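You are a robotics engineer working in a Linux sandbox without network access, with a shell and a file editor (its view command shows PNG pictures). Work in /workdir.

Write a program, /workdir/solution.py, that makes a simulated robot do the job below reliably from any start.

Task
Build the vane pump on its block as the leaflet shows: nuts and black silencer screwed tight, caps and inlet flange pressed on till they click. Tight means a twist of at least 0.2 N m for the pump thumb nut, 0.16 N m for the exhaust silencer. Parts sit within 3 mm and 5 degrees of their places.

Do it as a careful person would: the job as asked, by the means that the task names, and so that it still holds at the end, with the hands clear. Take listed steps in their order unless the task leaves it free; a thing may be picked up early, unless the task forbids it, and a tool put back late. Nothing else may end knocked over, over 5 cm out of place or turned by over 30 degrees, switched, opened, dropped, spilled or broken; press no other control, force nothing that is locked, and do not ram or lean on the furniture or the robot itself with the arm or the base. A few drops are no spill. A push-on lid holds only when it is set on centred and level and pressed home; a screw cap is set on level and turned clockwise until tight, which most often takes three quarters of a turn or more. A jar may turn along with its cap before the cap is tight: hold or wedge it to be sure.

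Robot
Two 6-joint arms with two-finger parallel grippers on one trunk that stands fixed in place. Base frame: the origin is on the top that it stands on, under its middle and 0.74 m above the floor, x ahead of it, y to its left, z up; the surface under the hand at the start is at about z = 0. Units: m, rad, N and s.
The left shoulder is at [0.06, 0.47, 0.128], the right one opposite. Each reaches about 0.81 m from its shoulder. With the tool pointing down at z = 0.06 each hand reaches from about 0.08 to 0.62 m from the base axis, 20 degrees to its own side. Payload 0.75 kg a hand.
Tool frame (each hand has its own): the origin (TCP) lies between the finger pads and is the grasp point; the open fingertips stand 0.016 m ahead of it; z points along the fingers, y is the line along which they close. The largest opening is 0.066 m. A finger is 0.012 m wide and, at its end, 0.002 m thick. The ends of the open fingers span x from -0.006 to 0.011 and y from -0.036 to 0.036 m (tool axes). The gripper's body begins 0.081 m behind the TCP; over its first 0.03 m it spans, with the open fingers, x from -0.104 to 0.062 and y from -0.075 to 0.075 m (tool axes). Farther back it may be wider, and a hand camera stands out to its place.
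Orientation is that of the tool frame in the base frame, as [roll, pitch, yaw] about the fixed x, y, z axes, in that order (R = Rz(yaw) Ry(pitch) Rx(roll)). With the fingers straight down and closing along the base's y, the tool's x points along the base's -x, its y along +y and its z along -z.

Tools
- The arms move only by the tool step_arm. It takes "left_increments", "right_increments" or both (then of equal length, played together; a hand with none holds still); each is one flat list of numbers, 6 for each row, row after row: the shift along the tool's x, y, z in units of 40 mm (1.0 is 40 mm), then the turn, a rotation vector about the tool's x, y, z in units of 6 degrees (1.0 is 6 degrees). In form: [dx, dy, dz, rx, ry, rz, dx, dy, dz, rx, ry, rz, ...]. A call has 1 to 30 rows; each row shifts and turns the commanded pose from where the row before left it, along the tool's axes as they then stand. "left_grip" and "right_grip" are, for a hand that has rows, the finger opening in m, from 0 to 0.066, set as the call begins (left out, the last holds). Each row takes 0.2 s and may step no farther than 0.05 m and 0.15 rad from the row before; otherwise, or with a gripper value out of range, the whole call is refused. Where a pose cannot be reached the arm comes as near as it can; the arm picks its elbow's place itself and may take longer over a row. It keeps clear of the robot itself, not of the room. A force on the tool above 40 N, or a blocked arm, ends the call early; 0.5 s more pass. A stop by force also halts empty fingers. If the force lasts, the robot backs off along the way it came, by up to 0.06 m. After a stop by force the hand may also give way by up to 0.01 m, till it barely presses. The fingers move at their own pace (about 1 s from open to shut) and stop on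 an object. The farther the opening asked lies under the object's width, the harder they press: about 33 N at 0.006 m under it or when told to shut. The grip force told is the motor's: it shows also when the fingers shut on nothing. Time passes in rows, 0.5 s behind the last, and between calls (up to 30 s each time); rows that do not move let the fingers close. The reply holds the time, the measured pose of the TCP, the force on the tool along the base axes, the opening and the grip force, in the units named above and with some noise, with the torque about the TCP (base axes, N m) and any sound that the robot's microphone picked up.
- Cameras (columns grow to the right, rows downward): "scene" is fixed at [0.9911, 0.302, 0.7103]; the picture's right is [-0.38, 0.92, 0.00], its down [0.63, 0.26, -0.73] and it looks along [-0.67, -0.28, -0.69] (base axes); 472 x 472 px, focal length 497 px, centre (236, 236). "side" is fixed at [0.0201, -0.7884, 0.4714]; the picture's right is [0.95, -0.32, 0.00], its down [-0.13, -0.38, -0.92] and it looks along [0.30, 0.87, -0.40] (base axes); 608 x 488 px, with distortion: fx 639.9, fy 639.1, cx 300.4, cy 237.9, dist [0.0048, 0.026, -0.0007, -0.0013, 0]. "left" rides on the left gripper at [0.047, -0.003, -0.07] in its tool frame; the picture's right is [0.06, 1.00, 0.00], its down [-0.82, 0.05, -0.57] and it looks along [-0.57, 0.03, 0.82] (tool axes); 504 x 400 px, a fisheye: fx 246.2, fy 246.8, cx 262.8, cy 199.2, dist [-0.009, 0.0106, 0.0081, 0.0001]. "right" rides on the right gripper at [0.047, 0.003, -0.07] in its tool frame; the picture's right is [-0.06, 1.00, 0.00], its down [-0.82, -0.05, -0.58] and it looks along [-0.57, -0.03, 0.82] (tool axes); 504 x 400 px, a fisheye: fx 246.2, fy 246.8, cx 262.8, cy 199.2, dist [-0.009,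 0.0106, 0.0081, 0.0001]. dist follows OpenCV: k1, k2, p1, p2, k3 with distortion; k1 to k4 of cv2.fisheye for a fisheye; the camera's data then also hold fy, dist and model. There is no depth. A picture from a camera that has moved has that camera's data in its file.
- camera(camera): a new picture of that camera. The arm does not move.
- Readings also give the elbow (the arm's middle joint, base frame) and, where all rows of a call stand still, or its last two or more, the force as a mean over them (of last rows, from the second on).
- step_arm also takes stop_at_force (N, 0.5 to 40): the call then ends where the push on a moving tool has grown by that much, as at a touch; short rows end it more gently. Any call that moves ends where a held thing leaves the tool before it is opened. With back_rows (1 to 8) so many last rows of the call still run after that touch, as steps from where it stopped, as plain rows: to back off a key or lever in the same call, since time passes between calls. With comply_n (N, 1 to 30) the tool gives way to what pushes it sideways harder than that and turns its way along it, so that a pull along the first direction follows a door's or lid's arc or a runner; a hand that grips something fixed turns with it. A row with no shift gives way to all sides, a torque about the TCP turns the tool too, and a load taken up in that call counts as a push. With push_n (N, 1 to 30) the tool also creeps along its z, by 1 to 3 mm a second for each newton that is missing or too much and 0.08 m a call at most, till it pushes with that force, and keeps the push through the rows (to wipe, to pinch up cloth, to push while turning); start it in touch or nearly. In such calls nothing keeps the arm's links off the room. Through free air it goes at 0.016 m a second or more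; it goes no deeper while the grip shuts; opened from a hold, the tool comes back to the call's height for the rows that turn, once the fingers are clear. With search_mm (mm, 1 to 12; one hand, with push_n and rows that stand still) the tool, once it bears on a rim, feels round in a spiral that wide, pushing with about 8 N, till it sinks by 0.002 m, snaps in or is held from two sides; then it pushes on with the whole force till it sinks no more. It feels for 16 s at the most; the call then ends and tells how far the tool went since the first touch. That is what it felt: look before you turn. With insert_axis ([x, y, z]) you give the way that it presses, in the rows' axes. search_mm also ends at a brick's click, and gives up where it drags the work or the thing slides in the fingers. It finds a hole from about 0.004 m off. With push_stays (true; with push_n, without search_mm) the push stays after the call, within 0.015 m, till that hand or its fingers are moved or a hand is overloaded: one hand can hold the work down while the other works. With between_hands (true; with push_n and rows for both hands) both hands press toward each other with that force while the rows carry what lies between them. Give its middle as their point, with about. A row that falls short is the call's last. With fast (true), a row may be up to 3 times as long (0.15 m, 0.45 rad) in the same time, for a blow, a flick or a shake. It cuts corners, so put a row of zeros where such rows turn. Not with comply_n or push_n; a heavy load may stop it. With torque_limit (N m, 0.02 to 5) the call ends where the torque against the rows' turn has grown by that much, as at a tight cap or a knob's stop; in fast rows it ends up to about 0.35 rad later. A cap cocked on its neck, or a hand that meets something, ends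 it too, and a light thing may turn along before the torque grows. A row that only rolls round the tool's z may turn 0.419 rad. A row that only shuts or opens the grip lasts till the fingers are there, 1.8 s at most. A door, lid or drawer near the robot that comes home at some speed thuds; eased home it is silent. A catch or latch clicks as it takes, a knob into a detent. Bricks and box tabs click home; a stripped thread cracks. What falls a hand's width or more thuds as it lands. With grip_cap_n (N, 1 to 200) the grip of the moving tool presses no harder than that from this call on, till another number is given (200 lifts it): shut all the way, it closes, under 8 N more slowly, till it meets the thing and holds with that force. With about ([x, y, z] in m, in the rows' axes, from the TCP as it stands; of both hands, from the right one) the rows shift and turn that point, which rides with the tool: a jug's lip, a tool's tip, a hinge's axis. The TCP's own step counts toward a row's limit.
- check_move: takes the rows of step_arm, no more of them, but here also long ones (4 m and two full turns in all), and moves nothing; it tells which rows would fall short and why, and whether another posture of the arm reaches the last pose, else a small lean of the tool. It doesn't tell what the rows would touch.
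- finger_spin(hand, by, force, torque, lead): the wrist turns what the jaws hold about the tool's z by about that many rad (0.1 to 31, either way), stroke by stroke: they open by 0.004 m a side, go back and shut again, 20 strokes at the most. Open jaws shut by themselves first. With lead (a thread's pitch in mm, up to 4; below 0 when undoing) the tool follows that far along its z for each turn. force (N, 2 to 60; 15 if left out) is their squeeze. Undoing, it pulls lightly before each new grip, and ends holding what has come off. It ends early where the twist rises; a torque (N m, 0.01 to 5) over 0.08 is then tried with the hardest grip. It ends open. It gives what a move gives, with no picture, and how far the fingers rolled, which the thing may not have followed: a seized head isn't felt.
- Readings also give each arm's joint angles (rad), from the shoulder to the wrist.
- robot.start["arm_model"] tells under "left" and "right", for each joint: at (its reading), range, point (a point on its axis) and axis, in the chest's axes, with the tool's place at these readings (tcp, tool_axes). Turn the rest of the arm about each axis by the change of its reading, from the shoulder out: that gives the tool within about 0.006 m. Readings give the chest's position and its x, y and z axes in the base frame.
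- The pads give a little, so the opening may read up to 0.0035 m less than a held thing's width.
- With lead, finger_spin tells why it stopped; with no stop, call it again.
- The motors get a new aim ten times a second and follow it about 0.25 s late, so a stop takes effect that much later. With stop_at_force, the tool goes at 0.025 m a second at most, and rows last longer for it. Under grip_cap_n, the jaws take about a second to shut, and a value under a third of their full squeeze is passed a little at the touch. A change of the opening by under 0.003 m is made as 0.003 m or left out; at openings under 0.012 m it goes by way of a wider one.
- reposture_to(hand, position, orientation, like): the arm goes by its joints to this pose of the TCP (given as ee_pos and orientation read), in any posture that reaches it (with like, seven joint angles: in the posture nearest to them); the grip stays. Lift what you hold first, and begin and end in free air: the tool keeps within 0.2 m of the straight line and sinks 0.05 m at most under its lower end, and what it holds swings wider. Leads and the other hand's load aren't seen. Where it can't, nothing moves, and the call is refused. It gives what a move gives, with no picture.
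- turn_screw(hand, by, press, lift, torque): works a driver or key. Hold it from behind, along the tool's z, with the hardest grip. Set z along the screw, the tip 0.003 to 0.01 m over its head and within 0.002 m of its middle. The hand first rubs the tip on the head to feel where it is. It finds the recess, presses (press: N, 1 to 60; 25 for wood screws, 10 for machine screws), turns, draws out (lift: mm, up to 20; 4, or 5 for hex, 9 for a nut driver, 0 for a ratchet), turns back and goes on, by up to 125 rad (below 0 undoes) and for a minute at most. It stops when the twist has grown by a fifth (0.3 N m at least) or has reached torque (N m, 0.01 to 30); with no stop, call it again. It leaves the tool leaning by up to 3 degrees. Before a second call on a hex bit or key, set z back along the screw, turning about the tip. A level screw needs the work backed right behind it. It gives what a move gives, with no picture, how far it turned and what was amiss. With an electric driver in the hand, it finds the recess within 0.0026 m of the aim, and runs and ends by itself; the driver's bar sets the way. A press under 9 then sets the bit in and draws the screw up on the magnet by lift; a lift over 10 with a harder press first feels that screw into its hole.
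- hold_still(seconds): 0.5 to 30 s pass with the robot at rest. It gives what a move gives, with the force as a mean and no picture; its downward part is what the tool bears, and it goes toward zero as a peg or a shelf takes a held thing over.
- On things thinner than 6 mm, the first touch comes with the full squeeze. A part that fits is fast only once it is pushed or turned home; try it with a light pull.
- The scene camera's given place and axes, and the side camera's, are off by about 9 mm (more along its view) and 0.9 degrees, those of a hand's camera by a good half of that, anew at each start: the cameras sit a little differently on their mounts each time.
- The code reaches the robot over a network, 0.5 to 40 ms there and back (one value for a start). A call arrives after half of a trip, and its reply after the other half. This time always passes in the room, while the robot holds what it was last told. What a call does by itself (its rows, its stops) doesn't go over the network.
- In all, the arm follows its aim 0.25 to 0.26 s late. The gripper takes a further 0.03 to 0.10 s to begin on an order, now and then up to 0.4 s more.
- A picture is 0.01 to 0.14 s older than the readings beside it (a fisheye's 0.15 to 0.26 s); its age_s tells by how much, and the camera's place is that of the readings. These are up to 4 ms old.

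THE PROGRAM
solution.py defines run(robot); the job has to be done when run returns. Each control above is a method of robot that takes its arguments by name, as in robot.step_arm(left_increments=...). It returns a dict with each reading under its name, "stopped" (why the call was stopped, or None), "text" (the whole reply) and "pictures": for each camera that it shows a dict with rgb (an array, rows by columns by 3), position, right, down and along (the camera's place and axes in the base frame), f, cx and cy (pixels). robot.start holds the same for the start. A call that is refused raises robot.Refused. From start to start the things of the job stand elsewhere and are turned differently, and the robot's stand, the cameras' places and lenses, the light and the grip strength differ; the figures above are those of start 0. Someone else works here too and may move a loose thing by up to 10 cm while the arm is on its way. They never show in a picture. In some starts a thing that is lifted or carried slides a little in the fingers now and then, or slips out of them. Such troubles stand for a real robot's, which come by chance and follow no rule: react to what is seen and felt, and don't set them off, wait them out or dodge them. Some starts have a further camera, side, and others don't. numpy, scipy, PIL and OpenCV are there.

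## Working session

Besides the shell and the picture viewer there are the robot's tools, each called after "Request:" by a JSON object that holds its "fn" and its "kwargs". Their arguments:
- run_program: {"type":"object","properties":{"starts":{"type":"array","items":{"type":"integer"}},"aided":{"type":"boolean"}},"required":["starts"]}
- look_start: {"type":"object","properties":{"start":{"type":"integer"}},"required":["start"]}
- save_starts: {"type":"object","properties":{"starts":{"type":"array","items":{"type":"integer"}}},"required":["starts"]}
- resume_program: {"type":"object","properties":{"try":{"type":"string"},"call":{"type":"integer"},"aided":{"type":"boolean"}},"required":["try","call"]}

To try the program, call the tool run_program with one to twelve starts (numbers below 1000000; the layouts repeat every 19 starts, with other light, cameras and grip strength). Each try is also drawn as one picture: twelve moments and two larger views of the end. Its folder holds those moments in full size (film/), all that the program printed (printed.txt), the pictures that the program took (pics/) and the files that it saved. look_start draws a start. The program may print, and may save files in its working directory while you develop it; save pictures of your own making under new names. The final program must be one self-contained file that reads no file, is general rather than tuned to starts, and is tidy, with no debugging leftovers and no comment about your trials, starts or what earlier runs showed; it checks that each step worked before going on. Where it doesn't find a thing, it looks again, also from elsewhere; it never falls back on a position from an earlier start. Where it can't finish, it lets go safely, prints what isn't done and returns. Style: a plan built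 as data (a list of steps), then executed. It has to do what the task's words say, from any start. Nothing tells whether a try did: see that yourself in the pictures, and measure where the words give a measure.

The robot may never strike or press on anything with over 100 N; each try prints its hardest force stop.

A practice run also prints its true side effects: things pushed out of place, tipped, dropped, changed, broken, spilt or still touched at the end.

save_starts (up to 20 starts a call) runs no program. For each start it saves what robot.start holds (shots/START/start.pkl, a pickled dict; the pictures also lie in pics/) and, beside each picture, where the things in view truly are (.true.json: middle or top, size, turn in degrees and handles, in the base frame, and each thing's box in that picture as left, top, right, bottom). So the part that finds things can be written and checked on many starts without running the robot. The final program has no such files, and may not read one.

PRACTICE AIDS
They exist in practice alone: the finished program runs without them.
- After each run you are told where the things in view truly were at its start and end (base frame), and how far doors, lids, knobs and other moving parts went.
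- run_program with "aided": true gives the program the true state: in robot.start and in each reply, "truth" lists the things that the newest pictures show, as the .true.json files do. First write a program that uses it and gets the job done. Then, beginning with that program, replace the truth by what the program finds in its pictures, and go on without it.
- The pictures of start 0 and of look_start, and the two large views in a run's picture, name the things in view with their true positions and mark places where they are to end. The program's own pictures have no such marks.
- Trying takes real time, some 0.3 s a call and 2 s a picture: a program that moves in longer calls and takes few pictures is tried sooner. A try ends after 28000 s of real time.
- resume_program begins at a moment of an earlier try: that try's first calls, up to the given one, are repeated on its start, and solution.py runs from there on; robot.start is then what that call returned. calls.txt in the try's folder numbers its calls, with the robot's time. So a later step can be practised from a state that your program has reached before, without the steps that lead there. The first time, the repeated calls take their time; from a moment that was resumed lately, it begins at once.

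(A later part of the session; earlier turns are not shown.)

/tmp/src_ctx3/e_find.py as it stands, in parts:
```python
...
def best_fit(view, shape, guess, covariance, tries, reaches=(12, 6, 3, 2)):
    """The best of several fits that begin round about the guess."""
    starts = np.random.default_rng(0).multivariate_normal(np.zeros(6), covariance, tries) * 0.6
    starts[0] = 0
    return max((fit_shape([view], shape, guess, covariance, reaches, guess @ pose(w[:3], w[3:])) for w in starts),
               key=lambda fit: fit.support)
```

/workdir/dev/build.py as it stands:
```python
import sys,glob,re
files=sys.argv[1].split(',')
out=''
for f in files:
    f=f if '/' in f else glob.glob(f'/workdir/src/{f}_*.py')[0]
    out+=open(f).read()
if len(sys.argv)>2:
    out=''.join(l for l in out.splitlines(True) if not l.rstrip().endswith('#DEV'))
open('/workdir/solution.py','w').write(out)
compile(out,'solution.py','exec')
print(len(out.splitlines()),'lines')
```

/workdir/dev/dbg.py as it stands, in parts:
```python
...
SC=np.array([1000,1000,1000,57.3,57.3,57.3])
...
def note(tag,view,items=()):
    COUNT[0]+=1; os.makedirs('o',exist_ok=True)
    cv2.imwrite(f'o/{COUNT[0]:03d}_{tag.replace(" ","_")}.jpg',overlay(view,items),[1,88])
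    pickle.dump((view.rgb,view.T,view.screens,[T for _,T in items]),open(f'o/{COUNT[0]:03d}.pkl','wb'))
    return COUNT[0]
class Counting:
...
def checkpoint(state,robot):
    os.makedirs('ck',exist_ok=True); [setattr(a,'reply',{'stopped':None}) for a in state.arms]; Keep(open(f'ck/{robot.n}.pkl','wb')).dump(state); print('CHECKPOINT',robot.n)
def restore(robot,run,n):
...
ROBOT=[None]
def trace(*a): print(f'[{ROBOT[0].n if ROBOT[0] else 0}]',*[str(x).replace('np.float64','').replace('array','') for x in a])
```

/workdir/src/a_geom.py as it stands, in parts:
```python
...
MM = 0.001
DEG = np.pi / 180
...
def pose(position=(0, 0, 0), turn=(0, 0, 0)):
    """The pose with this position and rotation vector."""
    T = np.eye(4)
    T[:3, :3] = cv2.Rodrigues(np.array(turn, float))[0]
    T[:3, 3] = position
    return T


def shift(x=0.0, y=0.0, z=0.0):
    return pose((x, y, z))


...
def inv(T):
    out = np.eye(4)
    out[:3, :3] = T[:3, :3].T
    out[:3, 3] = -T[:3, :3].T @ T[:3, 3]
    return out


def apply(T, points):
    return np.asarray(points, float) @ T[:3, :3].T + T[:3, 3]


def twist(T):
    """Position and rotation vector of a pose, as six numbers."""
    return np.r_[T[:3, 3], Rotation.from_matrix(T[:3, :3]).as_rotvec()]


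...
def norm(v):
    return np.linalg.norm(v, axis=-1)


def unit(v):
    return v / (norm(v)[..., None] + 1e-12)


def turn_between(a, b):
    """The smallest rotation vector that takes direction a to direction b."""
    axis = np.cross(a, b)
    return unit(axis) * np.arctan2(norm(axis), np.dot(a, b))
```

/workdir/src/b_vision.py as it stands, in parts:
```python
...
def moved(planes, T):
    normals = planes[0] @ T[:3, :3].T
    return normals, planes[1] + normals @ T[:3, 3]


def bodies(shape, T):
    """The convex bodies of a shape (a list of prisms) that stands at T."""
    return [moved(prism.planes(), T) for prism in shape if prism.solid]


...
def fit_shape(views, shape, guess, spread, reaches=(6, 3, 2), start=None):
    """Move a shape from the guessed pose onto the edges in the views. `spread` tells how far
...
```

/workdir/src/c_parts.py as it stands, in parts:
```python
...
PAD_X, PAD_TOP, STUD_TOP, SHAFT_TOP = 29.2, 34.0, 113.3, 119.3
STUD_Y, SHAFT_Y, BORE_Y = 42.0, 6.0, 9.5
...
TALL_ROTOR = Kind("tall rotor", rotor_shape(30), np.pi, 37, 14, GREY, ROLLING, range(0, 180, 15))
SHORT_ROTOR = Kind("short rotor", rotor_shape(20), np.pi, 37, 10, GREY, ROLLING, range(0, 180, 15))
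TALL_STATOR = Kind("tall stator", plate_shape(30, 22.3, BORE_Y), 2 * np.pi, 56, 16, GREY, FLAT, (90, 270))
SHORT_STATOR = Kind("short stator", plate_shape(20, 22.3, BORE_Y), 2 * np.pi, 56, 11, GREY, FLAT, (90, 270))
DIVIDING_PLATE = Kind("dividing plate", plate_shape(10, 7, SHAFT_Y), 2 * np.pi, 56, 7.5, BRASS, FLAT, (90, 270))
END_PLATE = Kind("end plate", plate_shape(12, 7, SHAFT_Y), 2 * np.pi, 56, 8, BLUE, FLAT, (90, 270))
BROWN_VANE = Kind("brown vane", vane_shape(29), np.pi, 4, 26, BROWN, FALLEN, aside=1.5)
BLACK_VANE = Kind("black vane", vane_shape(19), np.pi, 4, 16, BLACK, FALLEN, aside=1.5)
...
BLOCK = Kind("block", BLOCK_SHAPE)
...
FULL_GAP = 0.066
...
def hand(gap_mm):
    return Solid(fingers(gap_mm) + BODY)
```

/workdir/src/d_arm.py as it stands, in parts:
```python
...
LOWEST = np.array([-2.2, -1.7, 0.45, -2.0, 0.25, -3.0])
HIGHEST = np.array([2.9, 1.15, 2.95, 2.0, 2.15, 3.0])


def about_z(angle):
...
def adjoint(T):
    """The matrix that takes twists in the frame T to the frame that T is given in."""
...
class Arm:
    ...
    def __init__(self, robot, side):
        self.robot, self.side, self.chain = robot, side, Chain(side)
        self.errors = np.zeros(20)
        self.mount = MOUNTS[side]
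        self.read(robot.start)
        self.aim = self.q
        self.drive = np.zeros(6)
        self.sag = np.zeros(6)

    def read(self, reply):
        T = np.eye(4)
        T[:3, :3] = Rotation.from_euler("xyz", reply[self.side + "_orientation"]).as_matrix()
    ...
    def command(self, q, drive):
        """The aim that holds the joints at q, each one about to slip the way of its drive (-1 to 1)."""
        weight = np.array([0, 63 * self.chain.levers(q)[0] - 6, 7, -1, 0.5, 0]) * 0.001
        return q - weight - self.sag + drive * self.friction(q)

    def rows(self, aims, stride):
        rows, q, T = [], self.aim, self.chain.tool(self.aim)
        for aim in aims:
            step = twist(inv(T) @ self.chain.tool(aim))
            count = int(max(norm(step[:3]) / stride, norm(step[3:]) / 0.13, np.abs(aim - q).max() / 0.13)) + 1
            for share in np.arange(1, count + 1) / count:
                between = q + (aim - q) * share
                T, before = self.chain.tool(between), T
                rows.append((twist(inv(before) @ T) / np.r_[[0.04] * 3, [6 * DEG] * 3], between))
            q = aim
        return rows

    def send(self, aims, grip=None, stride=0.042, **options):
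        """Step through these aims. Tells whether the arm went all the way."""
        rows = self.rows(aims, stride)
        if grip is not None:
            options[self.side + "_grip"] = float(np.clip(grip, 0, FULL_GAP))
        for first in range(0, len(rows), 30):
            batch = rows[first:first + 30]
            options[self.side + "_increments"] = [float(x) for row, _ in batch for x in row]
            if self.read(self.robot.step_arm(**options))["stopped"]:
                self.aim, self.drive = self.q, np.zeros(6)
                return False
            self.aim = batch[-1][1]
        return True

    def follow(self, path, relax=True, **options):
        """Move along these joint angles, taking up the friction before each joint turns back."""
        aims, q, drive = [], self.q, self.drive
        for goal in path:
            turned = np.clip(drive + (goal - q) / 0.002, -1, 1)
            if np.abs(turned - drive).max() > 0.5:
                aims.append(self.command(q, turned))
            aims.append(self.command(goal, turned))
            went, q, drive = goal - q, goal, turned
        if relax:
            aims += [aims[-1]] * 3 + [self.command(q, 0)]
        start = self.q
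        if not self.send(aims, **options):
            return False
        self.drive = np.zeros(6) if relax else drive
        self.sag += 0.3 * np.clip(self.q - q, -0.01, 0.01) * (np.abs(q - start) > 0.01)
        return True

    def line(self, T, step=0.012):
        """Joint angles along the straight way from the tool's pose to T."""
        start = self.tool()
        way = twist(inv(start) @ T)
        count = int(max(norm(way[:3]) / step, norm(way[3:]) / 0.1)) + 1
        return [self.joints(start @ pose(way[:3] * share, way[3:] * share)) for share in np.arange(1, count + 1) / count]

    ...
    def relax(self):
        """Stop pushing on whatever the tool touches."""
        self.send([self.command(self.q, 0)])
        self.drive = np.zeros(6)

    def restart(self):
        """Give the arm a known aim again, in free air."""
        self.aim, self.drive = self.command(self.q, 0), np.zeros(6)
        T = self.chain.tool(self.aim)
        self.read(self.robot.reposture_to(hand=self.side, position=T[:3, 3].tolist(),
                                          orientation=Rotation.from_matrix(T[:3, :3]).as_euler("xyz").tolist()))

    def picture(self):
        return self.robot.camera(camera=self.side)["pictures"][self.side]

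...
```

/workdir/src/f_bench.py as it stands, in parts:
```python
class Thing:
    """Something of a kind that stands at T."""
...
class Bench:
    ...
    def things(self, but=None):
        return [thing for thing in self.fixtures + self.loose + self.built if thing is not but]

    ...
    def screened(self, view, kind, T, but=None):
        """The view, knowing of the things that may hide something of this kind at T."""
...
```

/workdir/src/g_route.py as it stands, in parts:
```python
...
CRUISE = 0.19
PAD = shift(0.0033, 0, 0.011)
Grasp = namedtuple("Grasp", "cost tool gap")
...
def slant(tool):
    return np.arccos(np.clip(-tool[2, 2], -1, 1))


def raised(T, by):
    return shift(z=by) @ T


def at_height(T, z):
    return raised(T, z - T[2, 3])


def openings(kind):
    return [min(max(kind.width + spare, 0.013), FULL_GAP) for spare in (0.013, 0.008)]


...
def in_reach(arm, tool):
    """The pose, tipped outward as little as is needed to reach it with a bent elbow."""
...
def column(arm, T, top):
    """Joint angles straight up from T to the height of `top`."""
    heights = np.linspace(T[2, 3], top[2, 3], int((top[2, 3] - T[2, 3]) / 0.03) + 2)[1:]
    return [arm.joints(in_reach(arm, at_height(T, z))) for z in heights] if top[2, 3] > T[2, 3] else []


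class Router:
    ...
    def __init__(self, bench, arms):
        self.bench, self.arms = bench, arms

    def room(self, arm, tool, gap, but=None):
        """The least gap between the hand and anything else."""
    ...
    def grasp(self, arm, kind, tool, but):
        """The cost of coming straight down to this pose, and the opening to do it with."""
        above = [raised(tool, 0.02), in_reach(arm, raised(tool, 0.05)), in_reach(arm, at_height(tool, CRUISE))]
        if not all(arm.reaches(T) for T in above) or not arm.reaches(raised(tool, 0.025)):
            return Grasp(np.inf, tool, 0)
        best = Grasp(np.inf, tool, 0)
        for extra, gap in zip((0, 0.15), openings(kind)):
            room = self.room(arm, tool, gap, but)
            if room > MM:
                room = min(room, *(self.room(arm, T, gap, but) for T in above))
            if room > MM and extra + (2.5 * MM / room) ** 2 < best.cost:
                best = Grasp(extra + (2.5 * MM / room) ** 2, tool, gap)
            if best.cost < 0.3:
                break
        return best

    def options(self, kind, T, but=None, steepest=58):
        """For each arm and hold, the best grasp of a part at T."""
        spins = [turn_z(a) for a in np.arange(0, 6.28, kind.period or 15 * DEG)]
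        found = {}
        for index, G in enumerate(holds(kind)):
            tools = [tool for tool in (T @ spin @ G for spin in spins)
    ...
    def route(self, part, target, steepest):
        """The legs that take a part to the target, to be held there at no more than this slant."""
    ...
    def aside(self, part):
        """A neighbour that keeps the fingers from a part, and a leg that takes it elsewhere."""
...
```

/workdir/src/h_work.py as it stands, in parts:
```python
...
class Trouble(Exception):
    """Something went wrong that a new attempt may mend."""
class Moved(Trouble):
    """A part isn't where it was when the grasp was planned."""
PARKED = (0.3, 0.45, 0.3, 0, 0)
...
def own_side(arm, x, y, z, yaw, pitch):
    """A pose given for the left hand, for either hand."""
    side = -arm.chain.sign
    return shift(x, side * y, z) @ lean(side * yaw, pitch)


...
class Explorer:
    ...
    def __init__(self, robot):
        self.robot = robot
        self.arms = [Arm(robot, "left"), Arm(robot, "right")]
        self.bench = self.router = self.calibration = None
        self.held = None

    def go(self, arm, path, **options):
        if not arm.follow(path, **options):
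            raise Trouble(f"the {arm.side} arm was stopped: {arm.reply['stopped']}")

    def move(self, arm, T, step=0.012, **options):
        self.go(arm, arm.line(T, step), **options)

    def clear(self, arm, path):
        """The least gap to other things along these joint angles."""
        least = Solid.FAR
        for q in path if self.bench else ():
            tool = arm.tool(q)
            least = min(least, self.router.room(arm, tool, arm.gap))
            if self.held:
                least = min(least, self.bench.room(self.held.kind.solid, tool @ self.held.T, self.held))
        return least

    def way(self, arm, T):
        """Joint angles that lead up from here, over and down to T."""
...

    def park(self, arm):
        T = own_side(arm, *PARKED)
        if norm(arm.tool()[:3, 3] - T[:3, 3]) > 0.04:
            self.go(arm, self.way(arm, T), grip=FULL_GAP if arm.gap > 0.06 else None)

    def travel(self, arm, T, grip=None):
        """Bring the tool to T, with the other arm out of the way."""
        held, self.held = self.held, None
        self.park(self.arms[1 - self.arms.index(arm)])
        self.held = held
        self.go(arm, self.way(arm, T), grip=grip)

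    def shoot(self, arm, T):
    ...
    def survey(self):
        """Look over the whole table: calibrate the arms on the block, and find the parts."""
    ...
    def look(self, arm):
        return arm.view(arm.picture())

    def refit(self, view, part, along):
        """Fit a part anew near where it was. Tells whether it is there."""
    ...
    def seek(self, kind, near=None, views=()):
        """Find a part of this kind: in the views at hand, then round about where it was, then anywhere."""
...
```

```bash
cd /workdir && python3 - <<'E'
import re
def sub(f,a,b,n=1):
    s=open(f).read(); assert s.count(a)>=1,(f,a); open(f,'w').write(s.replace(a,b) if n==0 else s.replace(a,b,n))
f='src/d_arm.py'
sub(f,'''        self.sag = np.zeros(6)

    def read''','''        self.sag = np.zeros(6)
        self.lost, self.held = True, None

    def read''')
sub(f,'''            if self.read(self.robot.step_arm(**options))["stopped"]:
                self.aim, self.drive = self.q, np.zeros(6)
                return False''','''            if self.read(self.robot.step_arm(**options))["stopped"]:
                trace('STOP',self.reply['stopped'][:70],self.force,self.q) #DEV
                self.forget()
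                return False''')
sub(f,'''    def follow(self''','''    def allows(self, path):
        """Whether the robot would follow these joint angles without meeting its own body."""
        poses = [self.chain.tool(q) for q in (self.aim, *path[::-len(path) // 24][::-1])]
        rows = [twist(inv(a) @ b) / ROW for a, b in zip(poses, poses[1:])]
        return "fall short" not in self.robot.check_move(**{self.side + "_increments": np.ravel(rows).tolist()})["text"]

    def follow(self''')
sub(f,'np.r_[[0.04] * 3, [6 * DEG] * 3], between','ROW, between')
sub(f,'''HIGHEST = np.array([2.9, 1.15, 2.95, 2.0, 2.15, 3.0])
''','''HIGHEST = np.array([2.9, 1.15, 2.95, 2.0, 2.15, 3.0])
ROW = np.r_[[0.04] * 3, [6 * DEG] * 3]
''')
sub(f,'''    def restart(self):
        """Give the arm a known aim again, in free air."""
        self.aim, self.drive = self.command(self.q, 0), np.zeros(6)''','''    def forget(self):
        """The robot has set the aim by itself, to about where the arm is."""
        self.aim, self.drive, self.lost = self.q, np.zeros(6), True

    def restart(self):
        """Give the arm a known aim again, in free air."""
        self.aim, self.drive, self.lost = self.command(self.q, 0), np.zeros(6), False''')
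sub(f,'''    def picture(self):''','''    def part(self):
        """The pose of the part in the hand; `held` has it in the tool's frame."""
        return self.tool() @ self.held.T

    def picture(self):''')

f='src/g_route.py'
sub(f,'''        self.bench, self.arms = bench, arms
''','''        self.bench, self.arms = bench, arms
        self.barred = []
''')
sub(f,'''        if not all(arm.reaches(T) for T in above) or not arm.reaches(raised(tool, 0.025)):
            return Grasp(np.inf, tool, 0)
        best = Grasp(np.inf, tool, 0)
        for extra, gap in zip((0, 0.15), openings(kind)):
            room = self.room(arm, tool, gap, but)
            if room > MM:
                room = min(room, *(self.room(arm, T, gap, but) for T in above))
            if room > MM and extra + (2.5 * MM / room) ** 2 < best.cost:
                best = Grasp(extra + (2.5 * MM / room) ** 2, tool, gap)
            if best.cost < 0.3:
                break
        return best
''','''        best = Grasp(np.inf, tool, 0)
        if not all(arm.reaches(T) for T in above) or not arm.reaches(raised(tool, 0.025)):
            return best
        worry = sum(weight for other, T, weight in self.barred
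                    if other is arm and norm(twist(inv(T) @ tool) / ROW) < 1.5)
        shut = self.room(arm, tool, kind.width, but)
        for extra, gap in zip((0, 0.15), openings(kind)) if shut > MM else ():
            room = min(shut, self.room(arm, tool, gap, but))
            if room > MM:
                room = min(room, *(self.room(arm, T, gap, but) for T in above))
            if room > MM and worry + extra + (2.5 * MM / room) ** 2 < best.cost:
                best = Grasp(worry + extra + (2.5 * MM / room) ** 2, tool, gap)
            if best.cost < 0.3:
                break
        return best
''')

f='src/h_work.py'
sub(f,'''        self.held = None

''','''
''')
sub(f,'''            if self.held:
                least = min(least, self.bench.room(self.held.kind.solid, tool @ self.held.T, self.held))''','''            if arm.held:
                least = min(least, self.bench.room(arm.held.kind.solid, tool @ arm.held.T))''')
sub(f,'''    def park(self, arm):
        T = own_side(arm, *PARKED)
        if norm(arm.tool()[:3, 3] - T[:3, 3]) > 0.04:
            self.go(arm, self.way(arm, T), grip=FULL_GAP if arm.gap > 0.06 else None)

    def travel(self, arm, T, grip=None):
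        """Bring the tool to T, with the other arm out of the way."""
        held, self.held = self.held, None
        self.park(self.arms[1 - self.arms.index(arm)])
        self.held = held
        self.go(arm, self.way(arm, T), grip=grip)
''','''    def rise(self, arm):
        """Lift the hand straight up into free air."""
        path = column(arm, arm.tool(), at_height(arm.tool(), CRUISE - 0.01))
        if path:
            self.go(arm, path)
        if arm.lost:
            arm.restart()

    def park(self, arm):
        T = own_side(arm, *PARKED)
        if norm(arm.tool()[:3, 3] - T[:3, 3]) > 0.04:
            if arm.lost:
                self.rise(arm)
            self.go(arm, self.way(arm, T))

    def make_way(self, arm):
        self.park(self.arms[1 - self.arms.index(arm)])

    def travel(self, arm, T, grip=None):
        """Bring the tool to T, with the other arm out of the way."""
        self.make_way(arm)
        if arm.lost or grip and self.bench and self.router.room(arm, arm.tool(), grip) < 0.008:
            self.rise(arm)
        self.go(arm, self.way(arm, T), grip=grip)
''')
sub(f,'''        if not arm.follow(path, **options):
            raise Trouble(f"the {arm.side} arm was stopped: {arm.reply['stopped']}")
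''','''        """Follow these joint angles. The joints' friction alone can stop a move, so one stop is forgiven."""
        if not arm.follow(path, **options):
            nearest = int(np.argmin(norm(np.array(path) - arm.q)))
            if not arm.follow(path[nearest:], **{**options, "stride": 0.02}):
                raise Trouble(f"the {arm.side} arm was stopped: {arm.reply['stopped']}")
''')
E
cat > src/i_fit.py <<'E'


# ---------------------------------------------------------------- handling the parts

NUDGES = [(0, 0), (0, 0), *[(r * MM * np.cos(a), r * MM * np.sin(a))
                            for r, count in ((1.2, 6), (2.2, 8)) for a in np.arange(count) * 2 * np.pi * 5 / count]]


def squared(kind, T):
    """A part's pose in the tool's frame, once the closing pads have centred it and lined it up."""
    grip = apply(T, (0, 0, kind.grip))
    across = T[1, :3] * [1, 1, 0] if len(kind.sides) > 2 or not kind.period else np.round(T[1, :3])
    turn = pose(grip * [1, 0, 1], turn_between(T[:3, :3] @ unit(across), (0, 1, 0)))
    return turn @ shift(*-grip) @ T


class Handler(Explorer):
    """Picks parts up, keeps an eye on them in the hand and sets them down."""

    def settle(self, arm, T, within, tries=3, about=np.eye(4)):
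        """Move to T, and again while the point `about` ends too far off. Tells how far off it is."""
        for _ in range(tries):
            self.move(arm, T)
            miss = (arm.tool() @ about - T @ about)[:3, 3]
            if norm(miss * [1, 1, 0.5]) < within:
                break
        trace('settle',miss*1000) #DEV
        return miss

    def take(self, part, leg):
        """Look at a part twice on the way down to it, grip it and lift it."""
        arm, kind, planned = leg.arm, part.kind, part.T
        G = inv(planned) @ leg.take.tool
        clear = apply(planned, kind.solid.points)[:, 2].max() - apply(leg.take.tool, PAD[:3, 3])[2] + 0.018
        self.travel(arm, in_reach(arm, raised(leg.take.tool, clear + 0.04)), leg.take.gap)
        for along in (0.004, 0.002):
            view = self.look(arm)
            if not self.refit(view, part, along):
                self.bench.loose.remove(part)
                self.seek(kind, planned[:3, 3], [view])
                raise Moved(f"the {kind.name} has been moved")
            change = twist(inv(planned) @ part.T)
            if norm(change[:3]) > 0.008 or norm(change[3:]) > 8 * DEG:
                raise Moved(f"the {kind.name} has been moved")
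            if along > 0.003:
                self.move(arm, in_reach(arm, raised(part.T @ G, clear)))
        self.move(arm, raised(part.T @ G, 0.008), 0.008)
        if self.settle(arm, part.T @ G, 0.001)[2] > 0.005:
            raise Trouble(f"the fingers met something beside the {kind.name}")
        self.bench.loose.remove(part)
        arm.held = Thing(kind, inv(arm.tool()) @ part.T)
        arm.shut()
        self.check_grip(arm)
        self.move(arm, in_reach(arm, raised(arm.tool(), 0.03)), 0.006)
        self.see_held(arm, self.look(arm), first=True)

    def check_grip(self, arm):
        if not -0.006 < arm.gap - arm.held.kind.width < 0.003 or arm.gap < 0.0012:
            raise Trouble(f"the {arm.held.kind.name} isn't between the fingers")

    def see_held(self, arm, view, first=False):
        """Fit the held part anew; it may have slid between the pads or swung about them."""
        self.check_grip(arm)
        tool, kind = arm.tool(), arm.held.kind
        guess = squared(kind, arm.held.T)
        seen = self.bench.screened(view, kind, tool @ guess)
        to_own = adjoint(inv(guess) @ PAD)
        fits = []
        for slide, swing, tries, reaches in ((0.0005, 0.012, 1, (3, 2, 2)), (0.003, 0.07, 8, (14, 8, 4, 2, 2))):
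            doubt = to_own @ np.diag(np.array([slide, 0.0004, slide, 0.008, swing, 0.012]) ** 2) @ to_own.T
            fits.append(best_fit(seen, kind.shape, tool @ guess, doubt, tries, reaches))
        fit = fits[fits[1].support > (fits[0].support if first else 1.08 * fits[0].support + 1.5)]
        trace('held',round(arm.gap*1000,1),[round(f.support,1) for f in fits],round(fit.score,2),round(fit.share,2),twist(inv(PAD)@inv(tool)@fit.T@inv(arm.held.T)@PAD)*SC,note('held',seen,[(kind.shape,fit.T)])) #DEV
        arm.held.T = inv(tool) @ fit.T if fit.score > 0.35 else guess

    def let_go(self, arm, gap):
        """Stop pushing, open the fingers and lift them clear. Gives the part as it was left."""
        arm.relax()
        part, arm.held = Thing(arm.held.kind, arm.part()), None
        arm.grip(gap)
        self.withdraw(arm)
        return part

    def withdraw(self, arm):
        self.move(arm, raised(arm.tool(), 0.012), 0.004)
        self.move(arm, in_reach(arm, raised(arm.tool(), 0.035)))

    def set_down(self, arm, T, gap):
        """Stand the held part on the table at T."""
        self.travel(arm, in_reach(arm, raised(T, 0.02) @ inv(arm.held.T)))
        self.see_held(arm, self.look(arm))
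        self.move(arm, raised(T, 0.006) @ inv(arm.held.T))
        self.move(arm, raised(T, -0.003) @ inv(arm.held.T), 0.003, relax=False)
        part = self.let_go(arm, gap)
        part.T = shift(*(part.T - T)[:2, 3]) @ T
        self.bench.loose.append(part)

    def plan_leg(self, kind, target, steepest):
        """The part to move next, its leg, and whether that leg ends at the target."""
        for _ in range(20):
            parts = [part for part in self.bench.loose if part.kind is kind] or [self.seek(kind)]
            part = min(parts, key=lambda part: norm(part.T[:3, 3] - target[:3, 3]))
            legs = self.router.route(part, target, steepest)
            part, leg = (part, legs[0]) if legs else self.router.aside(part)
            if leg is None:
                break
            trace('route',part.kind.name,[f"{l.arm.side} {slant(l.take.tool)/DEG:.0f}/{slant(l.give.tool)/DEG:.0f} ({l.take.cost:.1f},{l.give.cost:.1f}) {l.target[:2,3]}" for l in legs or [leg]]) #DEV
            self.make_way(leg.arm)
            refused = [(leg.arm, grasp.tool, np.inf) for grasp in (leg.take, leg.give)
                       if not leg.arm.allows(self.way(leg.arm, grasp.tool))]
            if not refused:
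                return part, leg, leg.target is target
            self.router.barred += refused
        raise Trouble(f"no hand can get at the {kind.name}")

    def bring(self, kind, target, steepest):
        """Get a part into the hand that will take it to the target. Gives the leg and the part's end pose."""
        for _ in range(9):
            part, leg, last = self.plan_leg(kind, target, steepest)
            end = leg.give.tool @ inv(leg.take.tool) @ part.T
            try:
                self.take(part, leg)
            except Moved:
                trace('MOVED') #DEV
                continue
            if last:
                return leg, end
            self.set_down(leg.arm, end, leg.give.gap)
        raise Trouble(f"the {kind.name} couldn't be brought")


class Fitter(Handler):
    """Builds the parts in. Places are reckoned from the block, as the working hand's camera sees it."""

    def see_block(self, arm, view):
        block = self.bench.block
        seen = self.bench.screened(view, BLOCK, block.T, block)
        if arm.held:
            seen.screens = seen.screens + bodies(arm.held.kind.shape, arm.part())
        fit = fit_shape([seen], BLOCK.shape, block.T, self.calibration.doubt(arm, arm.q), (6, 4, 2, 2))
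        trace('block',round(fit.score,2),round(fit.support),twist(inv(block.T@shift(0.03,0,0.1))@fit.T@shift(0.03,0,0.1))*SC,note('block',seen,[(BLOCK.shape,fit.T)])) #DEV
        return fit.T if fit.score > 0.3 else block.T

    def sight(self, arm):
        view = self.look(arm)
        self.see_held(arm, view)
        return self.see_block(arm, view)

    def place(self, step):
        """The step's place in the block's frame."""
        host = next(thing for thing in self.bench.things() if thing.kind is step.host)
        return inv(self.bench.block.T) @ host.T @ step.place

    def fetch(self, step):
        """Get the step's part in hand. Gives the leg, and the part's pose at release in the block's frame."""
        leg, end = self.bring(step.kind, self.bench.block.T @ raised(self.place(step), step.drop), step.steepest)
        return leg, inv(self.bench.block.T) @ end

    def lower(self, arm, T):
        """Lower the held part along the upright to a little below T, or till it is held up."""
        goal = z = arm.part()[2, 3]
        while goal > T[2, 3] - 0.006 and z - goal < 0.006:
            goal = max(goal - 0.009, T[2, 3] - 0.006)
            if not arm.follow(arm.line(at_height(T, goal) @ inv(arm.held.T), 0.003), relax=False):
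                break
            z = arm.part()[2, 3]
            trace('lower',round(goal*1000),(arm.part()-at_height(T,goal))[:3,3]*1000,arm.force) #DEV

    def insert(self, arm, place, entry):
        """Lower the held part to its place, lifting it a little and shifting it when it catches."""
        self.travel(arm, in_reach(arm, self.bench.block.T @ at_height(place, entry + 0.016) @ inv(arm.held.T)))
        block, hover = self.sight(arm), entry + 0.005
        self.settle(arm, block @ at_height(place, hover) @ inv(arm.held.T), 0.001, 2, arm.held.T)
        for nudge in NUDGES:
            aim = self.sight(arm) @ shift(*nudge)
            self.settle(arm, aim @ at_height(place, hover) @ inv(arm.held.T), 0.0008, 2, arm.held.T)
            self.lower(arm, aim @ place)
            block = self.sight(arm)
            now = inv(block) @ arm.part()
            trace('INSERTED',twist(inv(place)@now)*SC) #DEV
            if now[2, 3] - place[2, 3] < 0.0025:
                return block
            hover = now[2, 3] + 0.005
            self.move(arm, block @ at_height(place, hover) @ inv(arm.held.T), 0.003)
        raise Trouble(f"the {arm.held.kind.name} won't go in")

    def locate(self, view, block, thing, up):
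        """Fit a part on the block anew. Gives the fit, its pose reckoned from the block."""
        to_seen = block @ inv(self.bench.block.T)
        view = copy.copy(view)
        view.T, view.screens = inv(to_seen) @ view.T, [moved(screen, inv(to_seen)) for screen in view.screens]
        seen = self.bench.screened(view, thing.kind, raised(thing.T, 0.001), thing)
        doubt = np.diag(np.r_[0.001, 0.001, up, 5 * up, 5 * up, 0.04] ** 2)
        fit = best_fit(seen, thing.kind.shape, thing.T, doubt, 4, (8, 4, 2, 2))
        trace('locate',thing.kind.name,round(fit.score,2),round(fit.share,2),twist(inv(self.bench.block.T)@fit.T)*SC,note('sits',seen,[(thing.kind.shape,fit.T)])) #DEV
        return fit

    def inspect(self, arm, step):
        """See that the step's part sits in its place, and how the rotor beside it stands now."""
        part = Thing(step.kind, self.bench.block.T @ self.place(step))
        view = self.look(arm)
        block = self.see_block(arm, view)
        fit = self.locate(view, block, part, 0.002)
        part.T = fit.T
        self.bench.built.append(part)
        for other in self.bench.built[:-1]:
            if other.kind in (TALL_ROTOR, SHORT_ROTOR) and abs(other.T[2, 3] - part.T[2, 3]) < 0.005:
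                fit = self.locate(view, block, other, 0.0005)
                if fit.score > 0.4:
                    other.T = fit.T

    def stack(self, step):
        leg, place = self.fetch(step)
        self.insert(leg.arm, place, step.entry)
        self.let_go(leg.arm, leg.give.gap)
        self.inspect(leg.arm, step)
E
cat > src/j_plan.py <<'E'


# ---------------------------------------------------------------- the plan (mm, degrees)

class Step:
    """Build a part in by an action. Its foot ends at `place` in the frame of the `host`; it first meets
    something with its foot at the height `entry`, is let go `drop` above its place, and is held at a
    slant of `steepest` at most."""

    def __init__(self, action, kind, place, entry, host=BLOCK, drop=0, steepest=40, torque=None):
        self.action, self.kind, self.host, self.steepest, self.torque = action, kind, host, steepest, torque
        self.place, self.entry, self.drop = shift(*np.multiply(place, MM)), entry * MM, drop * MM


PLAN = [
    Step(Fitter.stack, TALL_ROTOR, (PAD_X, SHAFT_Y, 34), SHAFT_TOP),
    Step(Fitter.stack, TALL_STATOR, (PAD_X, 0, 34), SHAFT_TOP),
    Step(Fitter.stack, BROWN_VANE, (14.6, 0, 0), 64, TALL_ROTOR, drop=13, steepest=20),
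    Step(Fitter.stack, BROWN_VANE, (-14.6, 0, 0), 64, TALL_ROTOR, drop=13, steepest=20),
    Step(Fitter.stack, DIVIDING_PLATE, (PAD_X, 0, 64), SHAFT_TOP),
    Step(Fitter.stack, SHORT_ROTOR, (PAD_X, SHAFT_Y, 74), SHAFT_TOP),
    Step(Fitter.stack, SHORT_STATOR, (PAD_X, 0, 74), SHAFT_TOP),
    Step(Fitter.stack, BLACK_VANE, (14.6, 0, 0), 94, SHORT_ROTOR, drop=12, steepest=20),
    Step(Fitter.stack, BLACK_VANE, (-14.6, 0, 0), 94, SHORT_ROTOR, drop=12, steepest=20),
    Step(Fitter.stack, END_PLATE, (PAD_X, 0, 94), SHAFT_TOP),
]
E
cat > dev/y0.py <<'E'

def run(robot):
    robot=ROBOT[0]=Counting(robot); F=Fitter(robot); F.survey(); checkpoint(F,robot)
    for s in PLAN:
        print('=====',s.kind.name); s.action(F,s); checkpoint(F,robot)
E
python3 dev/build.py a,b,c,d,e,f,g,h,i,j,dev/dbg.py,dev/y0.py
```

```text
1669 lines
```

Request:
{"fn": "run_program", "kwargs": {"starts": [0,11], "aided": true}}

```text
start 0: the program crashed; ended at 229 s after 82 calls; force stops 0; side effects: vane rotor tall is still touched; picture: runs/023_start0/film.png
truly, at the start (base frame, m): tall rotor middle [0.231, 0.293, 0.015], turned -158.0 degrees; tall stator middle [0.141, 0.097, 0.015], turned -82.0 degrees; dividing plate middle [0.441, 0.218, 0.005], turned 93.0 degrees; short rotor middle [0.236, -0.108, 0.01], turned -94.0 degrees; short stator middle [0.48, -0.156, 0.01], turned -164.0 degrees; end plate middle [0.288, -0.252, 0.006], turned 28.0 degrees; brown vane middle [0.24, 0.104, 0.019], turned -90.0 degrees; brown vane middle [0.24, 0.068, 0.019], turned -90.0 degrees; black vane middle [0.24, 0.032, 0.014], turned -90.0 degrees; black vane middle [0.24, -0.004, 0.014], turned -90.0 degrees; pump thumb nut middle [0.388, -0.211, 0.009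], turned -166.0 degrees; pump thumb nut middle [0.321, -0.16, 0.009], turned -79.0 degrees; shaft cap middle [0.41, -0.283, 0.009], turned -96.0 degrees; inlet flange middle [0.264, 0.212, 0.015], turned 2.0 degrees; ballast cap middle [0.643, 0.255, 0.009], turned 42.0 degrees; exhaust silencer middle [0.521, -0.073, 0.016], turned 153.0 degrees
truly, at the end (base frame, m): tall rotor middle [0.231, 0.293, 0.045], turned -158.0 degrees; tall stator middle [0.141, 0.097, 0.015], turned -82.0 degrees; dividing plate middle [0.441, 0.218, 0.005], turned 93.0 degrees; short rotor middle [0.236, -0.108, 0.01], turned -94.0 degrees; short stator middle [0.48, -0.156, 0.01], turned -164.0 degrees; end plate middle [0.288, -0.252, 0.006], turned 28.0 degrees; brown vane middle [0.24, 0.104, 0.019], turned -90.0 degrees; brown vane middle [0.24, 0.068, 0.019], turned -90.0 degrees; black vane middle [0.24, 0.032, 0.014], turned -90.0 degrees; black vane middle [0.24, -0.004, 0.014], turned -90.0 degrees; pump thumb nut middle [0.388, -0.211, 0.009], turned -166.0 degrees; pump thumb nut middle [0.321, -0.16, 0.009], turned -79.0 degrees; shaft cap middle [0.41, -0.283, 0.009], turned -96.0 degrees; inlet flange middle [0.264, 0.212, 0.015], turned 2.0 degrees; ballast cap middle [0.643, 0.255, 0.009], turned 42.0 degrees; exhaust silencer middle [0.521, -0.073, 0.016], turned 153.0 degrees
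[47] calibrated 16 [364.5   50.33   0.     0.     0.    -0.16] [([ 0.59,  0.07, -0.28, -0.67, -1.27, -3.56]), ([-0.85, -0.15, -0.03,  2.31, -0.54,  4.26])]
[70] calibrated 25 [365.12  49.83   0.     0.     0.    -0.18] [([ 0.37, -0.  , -0.21, -0.56, -1.47, -3.81]), ([-1.07, -0.34,  0.13,  2.34, -0.76,  3.98])]
[70] found [('tall stator', (0.86)), ('short stator', (0.82)), ('dividing plate', (0.8)), ('end plate', (0.8)), ('tall rotor', (0.87)), ('short rotor', (0.82)), ('exhaust silencer', (0.76)), ('inlet flange', (0.76)), ('pump thumb nut', (0.88)), ('pump thumb nut', (0.85)), ('shaft cap', (0.83)), ('ballast cap', (0.79))]
CHECKPOINT 70
===== tall rotor
[70] route tall rotor ['left 4/4 (0.0,0.2) [0.39 0.06]']
[75] refit tall rotor 0.81 1.0 [-0.37 -0.36  0.21  0.    0.01 -0.01] 1
[77] refit tall rotor 0.8 1.0 [ 0.3   0.2   0.23 -0.04 -0.    0.04] 2
[79] settle [-0.1   0.5  -0.67]
Traceback (most recent call last):
  File "solution.py", line 1669, in run
    print('=====',s.kind.name); s.action(F,s); checkpoint(F,robot)
                                ~~~~~~~~^^^^^
  File "solution.py", line 1592, in stack
    leg, place = self.fetch(step)
                 ~~~~~~~~~~^^^^^^
  File "solution.py", line 1535, in fetch
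    leg, end = self.bring(step.kind, self.bench.block.T @ raised(self.place(step), step.drop), step.steepest)
               ~~~~~~~~~~^^^^^^^^^^^^^^^^^^^^^^^^^^^^^^^^^^^^^^^^^^^^^^^^^^^^^^^^^^^^^^^^^^^^^^^^^^^^^^^^^^^^
  File "solution.py", line 1501, in bring
    self.take(part, leg)
    ~~~~~~~~~^^^^^^^^^^^
  File "solution.py", line 1434, in take
    self.see_held(arm, self.look(arm), first=True)
    ~~~~~~~~~~~~~^^^^^^^^^^^^^^^^^^^^^^^^^^^^^^^^^
  File "solution.py", line 1451, in see_held
    fit = fits[fits[1].support > (fits[0].support if first else 1.08 * fits[0].support + 1.5)]
          ~~~~^^^^^^^^^^^^^^^^^^^^^^^^^^^^^^^^^^^^^^^^^^^^^^^^^^^^^^^^^^^^^^^^^^^^^^^^^^^^^^^^
TypeError: list indices must be integers or slices, not numpy.bool

start 11: the program crashed; ended at 236 s after 84 calls; force stops 0; side effects: vane rotor tall is still touched; picture: runs/023_start11/film.png
truly, at the start (base frame, m): tall rotor middle [0.077, -0.203, 0.015], turned 140.0 degrees; tall stator middle [0.169, 0.248, 0.015], turned 2.0 degrees; dividing plate middle [0.45, 0.233, 0.005], turned -90.0 degrees; short rotor middle [0.519, -0.137, 0.01], turned -47.0 degrees; short stator middle [0.211, -0.382, 0.01], turned 100.0 degrees; end plate middle [0.434, -0.253, 0.006], turned 180.0 degrees; brown vane middle [0.24, 0.004, 0.019], turned -90.0 degrees; brown vane middle [0.24, -0.032, 0.019], turned -90.0 degrees; black vane middle [0.24, -0.068, 0.014], turned -90.0 degrees; black vane middle [0.24, -0.104, 0.014], turned -90.0 degrees; pump thumb nut middle [0.304, -0.308, 0.009], turned 135.0 degrees; pump thumb nut middle [0.481, -0.013, 0.009], turned 138.0 degrees; shaft cap middle [0.406, -0.489, 0.009], turned 116.0 degrees; inlet flange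 middle [0.337, 0.254, 0.015], turned 114.0 degrees; ballast cap middle [0.326, 0.103, 0.009], turned -141.0 degrees; exhaust silencer middle [0.165, 0.03, 0.016], turned -124.0 degrees
truly, at the end (base frame, m): tall rotor middle [0.077, -0.203, 0.044], turned 140.0 degrees; tall stator middle [0.169, 0.248, 0.015], turned 2.0 degrees; dividing plate middle [0.45, 0.233, 0.005], turned -90.0 degrees; short rotor middle [0.519, -0.137, 0.01], turned -47.0 degrees; short stator middle [0.211, -0.382, 0.01], turned 100.0 degrees; end plate middle [0.434, -0.253, 0.006], turned 180.0 degrees; brown vane middle [0.24, 0.004, 0.019], turned -90.0 degrees; brown vane middle [0.24, -0.032, 0.019], turned -90.0 degrees; black vane middle [0.24, -0.068, 0.014], turned -90.0 degrees; black vane middle [0.24, -0.104, 0.014], turned -90.0 degrees; pump thumb nut middle [0.304, -0.308, 0.009], turned 135.0 degrees; pump thumb nut middle [0.481, -0.013, 0.009], turned 138.0 degrees; shaft cap middle [0.406, -0.489, 0.009], turned 116.0 degrees; inlet flange middle [0.337, 0.254, 0.015], turned 114.0 degrees; ballast cap middle [0.326, 0.103, 0.009], turned -141.0 degrees; exhaust silencer middle [0.165, 0.03, 0.016], turned -124.0 degrees
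[47] calibrated 17 [366.11 -48.57   0.     0.     0.     0.38] [([-0.37,  0.2 ,  0.04,  0.43, -0.76,  1.29]), ([ 0.43,  0.37, -0.43,  0.08, -2.26, -3.49])]
[71] calibrated 26 [367.04 -48.33   0.     0.     0.     0.42] [([-0.56,  0.22,  0.  ,  0.49, -0.83,  1.13]), ([ 0.27,  0.47, -0.4 ,  0.15, -2.48, -3.71])]
[71] found [('tall stator', (0.7)), ('short stator', (0.72)), ('dividing plate', (0.85)), ('end plate', (0.86)), ('tall rotor', (0.72)), ('short rotor', (0.78)), ('exhaust silencer', (0.78)), ('inlet flange', (0.74)), ('pump thumb nut', (0.85)), ('pump thumb nut', (0.88)), ('shaft cap', (0.82)), ('ballast cap', (0.8))]
CHECKPOINT 71
===== tall rotor
[71] route tall rotor ['right 4/4 (0.0,0.2) [ 0.4  -0.04]']
[77] refit tall rotor 0.86 0.99 [ 1.6   0.27  1.16  0.02  0.06 -0.75] 1
[79] refit tall rotor 0.82 0.99 [-0.87 -0.03  0.13  0.02  0.01 -0.1 ] 2
[81] settle [-0.41  0.72 -0.59]
Traceback (most recent call last):
  File "solution.py", line 1669, in run
    print('=====',s.kind.name); s.action(F,s); checkpoint(F,robot)
                                ~~~~~~~~^^^^^
  File "solution.py", line 1592, in stack
    leg, place = self.fetch(step)
                 ~~~~~~~~~~^^^^^^
  File "solution.py", line 1535, in fetch
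    leg, end = self.bring(step.kind, self.bench.block.T @ raised(self.place(step), step.drop), step.steepest)
               ~~~~~~~~~~^^^^^^^^^^^^^^^^^^^^^^^^^^^^^^^^^^^^^^^^^^^^^^^^^^^^^^^^^^^^^^^^^^^^^^^^^^^^^^^^^^^^
  File "solution.py", line 1501, in bring
    self.take(part, leg)
    ~~~~~~~~~^^^^^^^^^^^
  File "solution.py", line 1434, in take
    self.see_held(arm, self.look(arm), first=True)
    ~~~~~~~~~~~~~^^^^^^^^^^^^^^^^^^^^^^^^^^^^^^^^^
  File "solution.py", line 1451, in see_held
    fit = fits[fits[1].support > (fits[0].support if first else 1.08 * fits[0].support + 1.5)]
          ~~~~^^^^^^^^^^^^^^^^^^^^^^^^^^^^^^^^^^^^^^^^^^^^^^^^^^^^^^^^^^^^^^^^^^^^^^^^^^^^^^^^
TypeError: list indices must be integers or slices, not numpy.bool
```

```bash
cd /workdir && python3 - <<'E'
def sub(f,a,b,n=1):
    s=open(f).read(); assert s.count(a)>=1,(f,a); open(f,'w').write(s.replace(a,b))
sub('src/i_fit.py',"fit = fits[fits[1].support > (fits[0].support if first else 1.08 * fits[0].support + 1.5)]","fit = fits[1] if first or fits[1].support > 1.08 * fits[0].support + 1.5 else fits[0]")
sub('dev/dbg.py',"def trace(*a): print(f'[{ROBOT[0].n if ROBOT[0] else 0}]',*[str(x).replace('np.float64','').replace('array','') for x in a])",
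"def trace(*a):\n    with open('trace.txt','a') as f: print(f'[{ROBOT[0].n if ROBOT[0] else 0}]',*[str(x).replace('np.float64','').replace('array','') for x in a],file=f)")
sub('dev/dbg.py',"print('CHECKPOINT',robot.n)","trace('CHECKPOINT')")
E
cat > dev/y0.py <<'E'

def run(robot):
    robot=ROBOT[0]=Counting(robot); F=Fitter(robot); F.survey(); checkpoint(F,robot)
    for s in PLAN:
        trace('=====',s.kind.name); s.action(F,s); checkpoint(F,robot)
E
python3 dev/build.py a,b,c,d,e,f,g,h,i,j,dev/dbg.py,dev/y0.py
```

```text
1670 lines
```

Request:
{"fn": "run_program", "kwargs": {"starts": [0,11], "aided": true}}

```text
start 0: the program ran to its end; ended at 759 s after 395 calls; force stops 0; side effects: none; picture: runs/024_start0/film.png
truly, at the start (base frame, m): tall rotor middle [0.231, 0.293, 0.015], turned -158.0 degrees; tall stator middle [0.141, 0.097, 0.015], turned -82.0 degrees; dividing plate middle [0.441, 0.218, 0.005], turned 93.0 degrees; short rotor middle [0.236, -0.108, 0.01], turned -94.0 degrees; short stator middle [0.48, -0.156, 0.01], turned -164.0 degrees; end plate middle [0.288, -0.252, 0.006], turned 28.0 degrees; brown vane middle [0.24, 0.104, 0.019], turned -90.0 degrees; brown vane middle [0.24, 0.068, 0.019], turned -90.0 degrees; black vane middle [0.24, 0.032, 0.014], turned -90.0 degrees; black vane middle [0.24, -0.004, 0.014], turned -90.0 degrees; pump thumb nut middle [0.388, -0.211, 0.009], turned -166.0 degrees; pump thumb nut middle [0.321, -0.16, 0.009], turned -79.0 degrees; shaft cap middle [0.41, -0.283, 0.009], turned -96.0 degrees; inlet flange middle [0.264, 0.212, 0.015], turned 2.0 degrees; ballast cap middle [0.643, 0.255, 0.009], turned 42.0 degrees; exhaust silencer middle [0.521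, -0.073, 0.016], turned 153.0 degrees
truly, at the end (base frame, m): tall stator middle [0.39, 0.05, 0.049], turned -90.0 degrees; dividing plate middle [0.39, 0.05, 0.069], turned -90.0 degrees; short rotor middle [0.39, 0.056, 0.084], turned -89.0 degrees; short stator middle [0.391, 0.05, 0.084], turned -90.0 degrees; end plate middle [0.39, 0.051, 0.1], turned -90.0 degrees; brown vane middle [0.405, 0.056, 0.049], turned -89.0 degrees; black vane middle [0.406, 0.056, 0.084], turned -89.0 degrees; black vane middle [0.375, 0.055, 0.084], turned 93.0 degrees; pump thumb nut middle [0.388, -0.211, 0.009], turned -166.0 degrees; pump thumb nut middle [0.321, -0.16, 0.009], turned -79.0 degrees; shaft cap middle [0.41, -0.283, 0.009], turned -96.0 degrees; inlet flange middle [0.264, 0.212, 0.015], turned 2.0 degrees; ballast cap middle [0.643, 0.255, 0.009], turned 42.0 degrees; exhaust silencer middle [0.521, -0.073, 0.016], turned 153.0 degrees; pump leaflet middle [0.682, 0.012, 0.133], turned -90.0 degrees

start 11: the program crashed; ended at 585 s after 289 calls; force stops 0; side effects: none; picture: runs/024_start11/film.png
truly, at the start (base frame, m): tall rotor middle [0.077, -0.203, 0.015], turned 140.0 degrees; tall stator middle [0.169, 0.248, 0.015], turned 2.0 degrees; dividing plate middle [0.45, 0.233, 0.005], turned -90.0 degrees; short rotor middle [0.519, -0.137, 0.01], turned -47.0 degrees; short stator middle [0.211, -0.382, 0.01], turned 100.0 degrees; end plate middle [0.434, -0.253, 0.006], turned 180.0 degrees; brown vane middle [0.24, 0.004, 0.019], turned -90.0 degrees; brown vane middle [0.24, -0.032, 0.019], turned -90.0 degrees; black vane middle [0.24, -0.068, 0.014], turned -90.0 degrees; black vane middle [0.24,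 -0.104, 0.014], turned -90.0 degrees; pump thumb nut middle [0.304, -0.308, 0.009], turned 135.0 degrees; pump thumb nut middle [0.481, -0.013, 0.009], turned 138.0 degrees; shaft cap middle [0.406, -0.489, 0.009], turned 116.0 degrees; inlet flange middle [0.337, 0.254, 0.015], turned 114.0 degrees; ballast cap middle [0.326, 0.103, 0.009], turned -141.0 degrees; exhaust silencer middle [0.165, 0.03, 0.016], turned -124.0 degrees
truly, at the end (base frame, m): tall rotor middle [0.39, -0.044, 0.049], turned 90.0 degrees; tall stator middle [0.391, -0.05, 0.049], turned -90.0 degrees; dividing plate middle [0.39, -0.051, 0.069], turned -90.0 degrees; short rotor middle [0.39, -0.044, 0.084], turned -90.0 degrees; short stator middle [0.211, -0.382, 0.01], turned 100.0 degrees; end plate middle [0.434, -0.253, 0.006], turned 180.0 degrees; brown vane middle [0.375, -0.043, 0.049], turned 90.0 degrees; brown vane middle [0.405, -0.044, 0.049], turned -89.0 degrees; black vane middle [0.24, -0.068, 0.014], turned -90.0 degrees; black vane middle [0.24, -0.104, 0.014], turned -90.0 degrees; pump thumb nut middle [0.304, -0.308, 0.009], turned 135.0 degrees; pump thumb nut middle [0.481, -0.013, 0.009], turned 138.0 degrees; shaft cap middle [0.406, -0.489, 0.009], turned 116.0 degrees; inlet flange middle [0.337, 0.254, 0.015], turned 114.0 degrees; ballast cap middle [0.326, 0.103, 0.009], turned -141.0 degrees; exhaust silencer middle [0.165, 0.03, 0.016], turned -124.0 degrees
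Traceback (most recent call last):
  File "solution.py", line 1670, in run
    trace('=====',s.kind.name); s.action(F,s); checkpoint(F,robot)
                                ~~~~~~~~^^^^^
  File "solution.py", line 1592, in stack
    leg, place = self.fetch(step)
                 ~~~~~~~~~~^^^^^^
  File "solution.py", line 1535, in fetch
    leg, end = self.bring(step.kind, self.bench.block.T @ raised(self.place(step), step.drop), step.steepest)
               ~~~~~~~~~~^^^^^^^^^^^^^^^^^^^^^^^^^^^^^^^^^^^^^^^^^^^^^^^^^^^^^^^^^^^^^^^^^^^^^^^^^^^^^^^^^^^^
  File "solution.py", line 1501, in bring
    self.take(part, leg)
    ~~~~~~~~~^^^^^^^^^^^
  File "solution.py", line 1428, in take
    raise Trouble(f"the fingers met something beside the {kind.name}")
<run_path>.Trouble: the fingers met something beside the short stator
```

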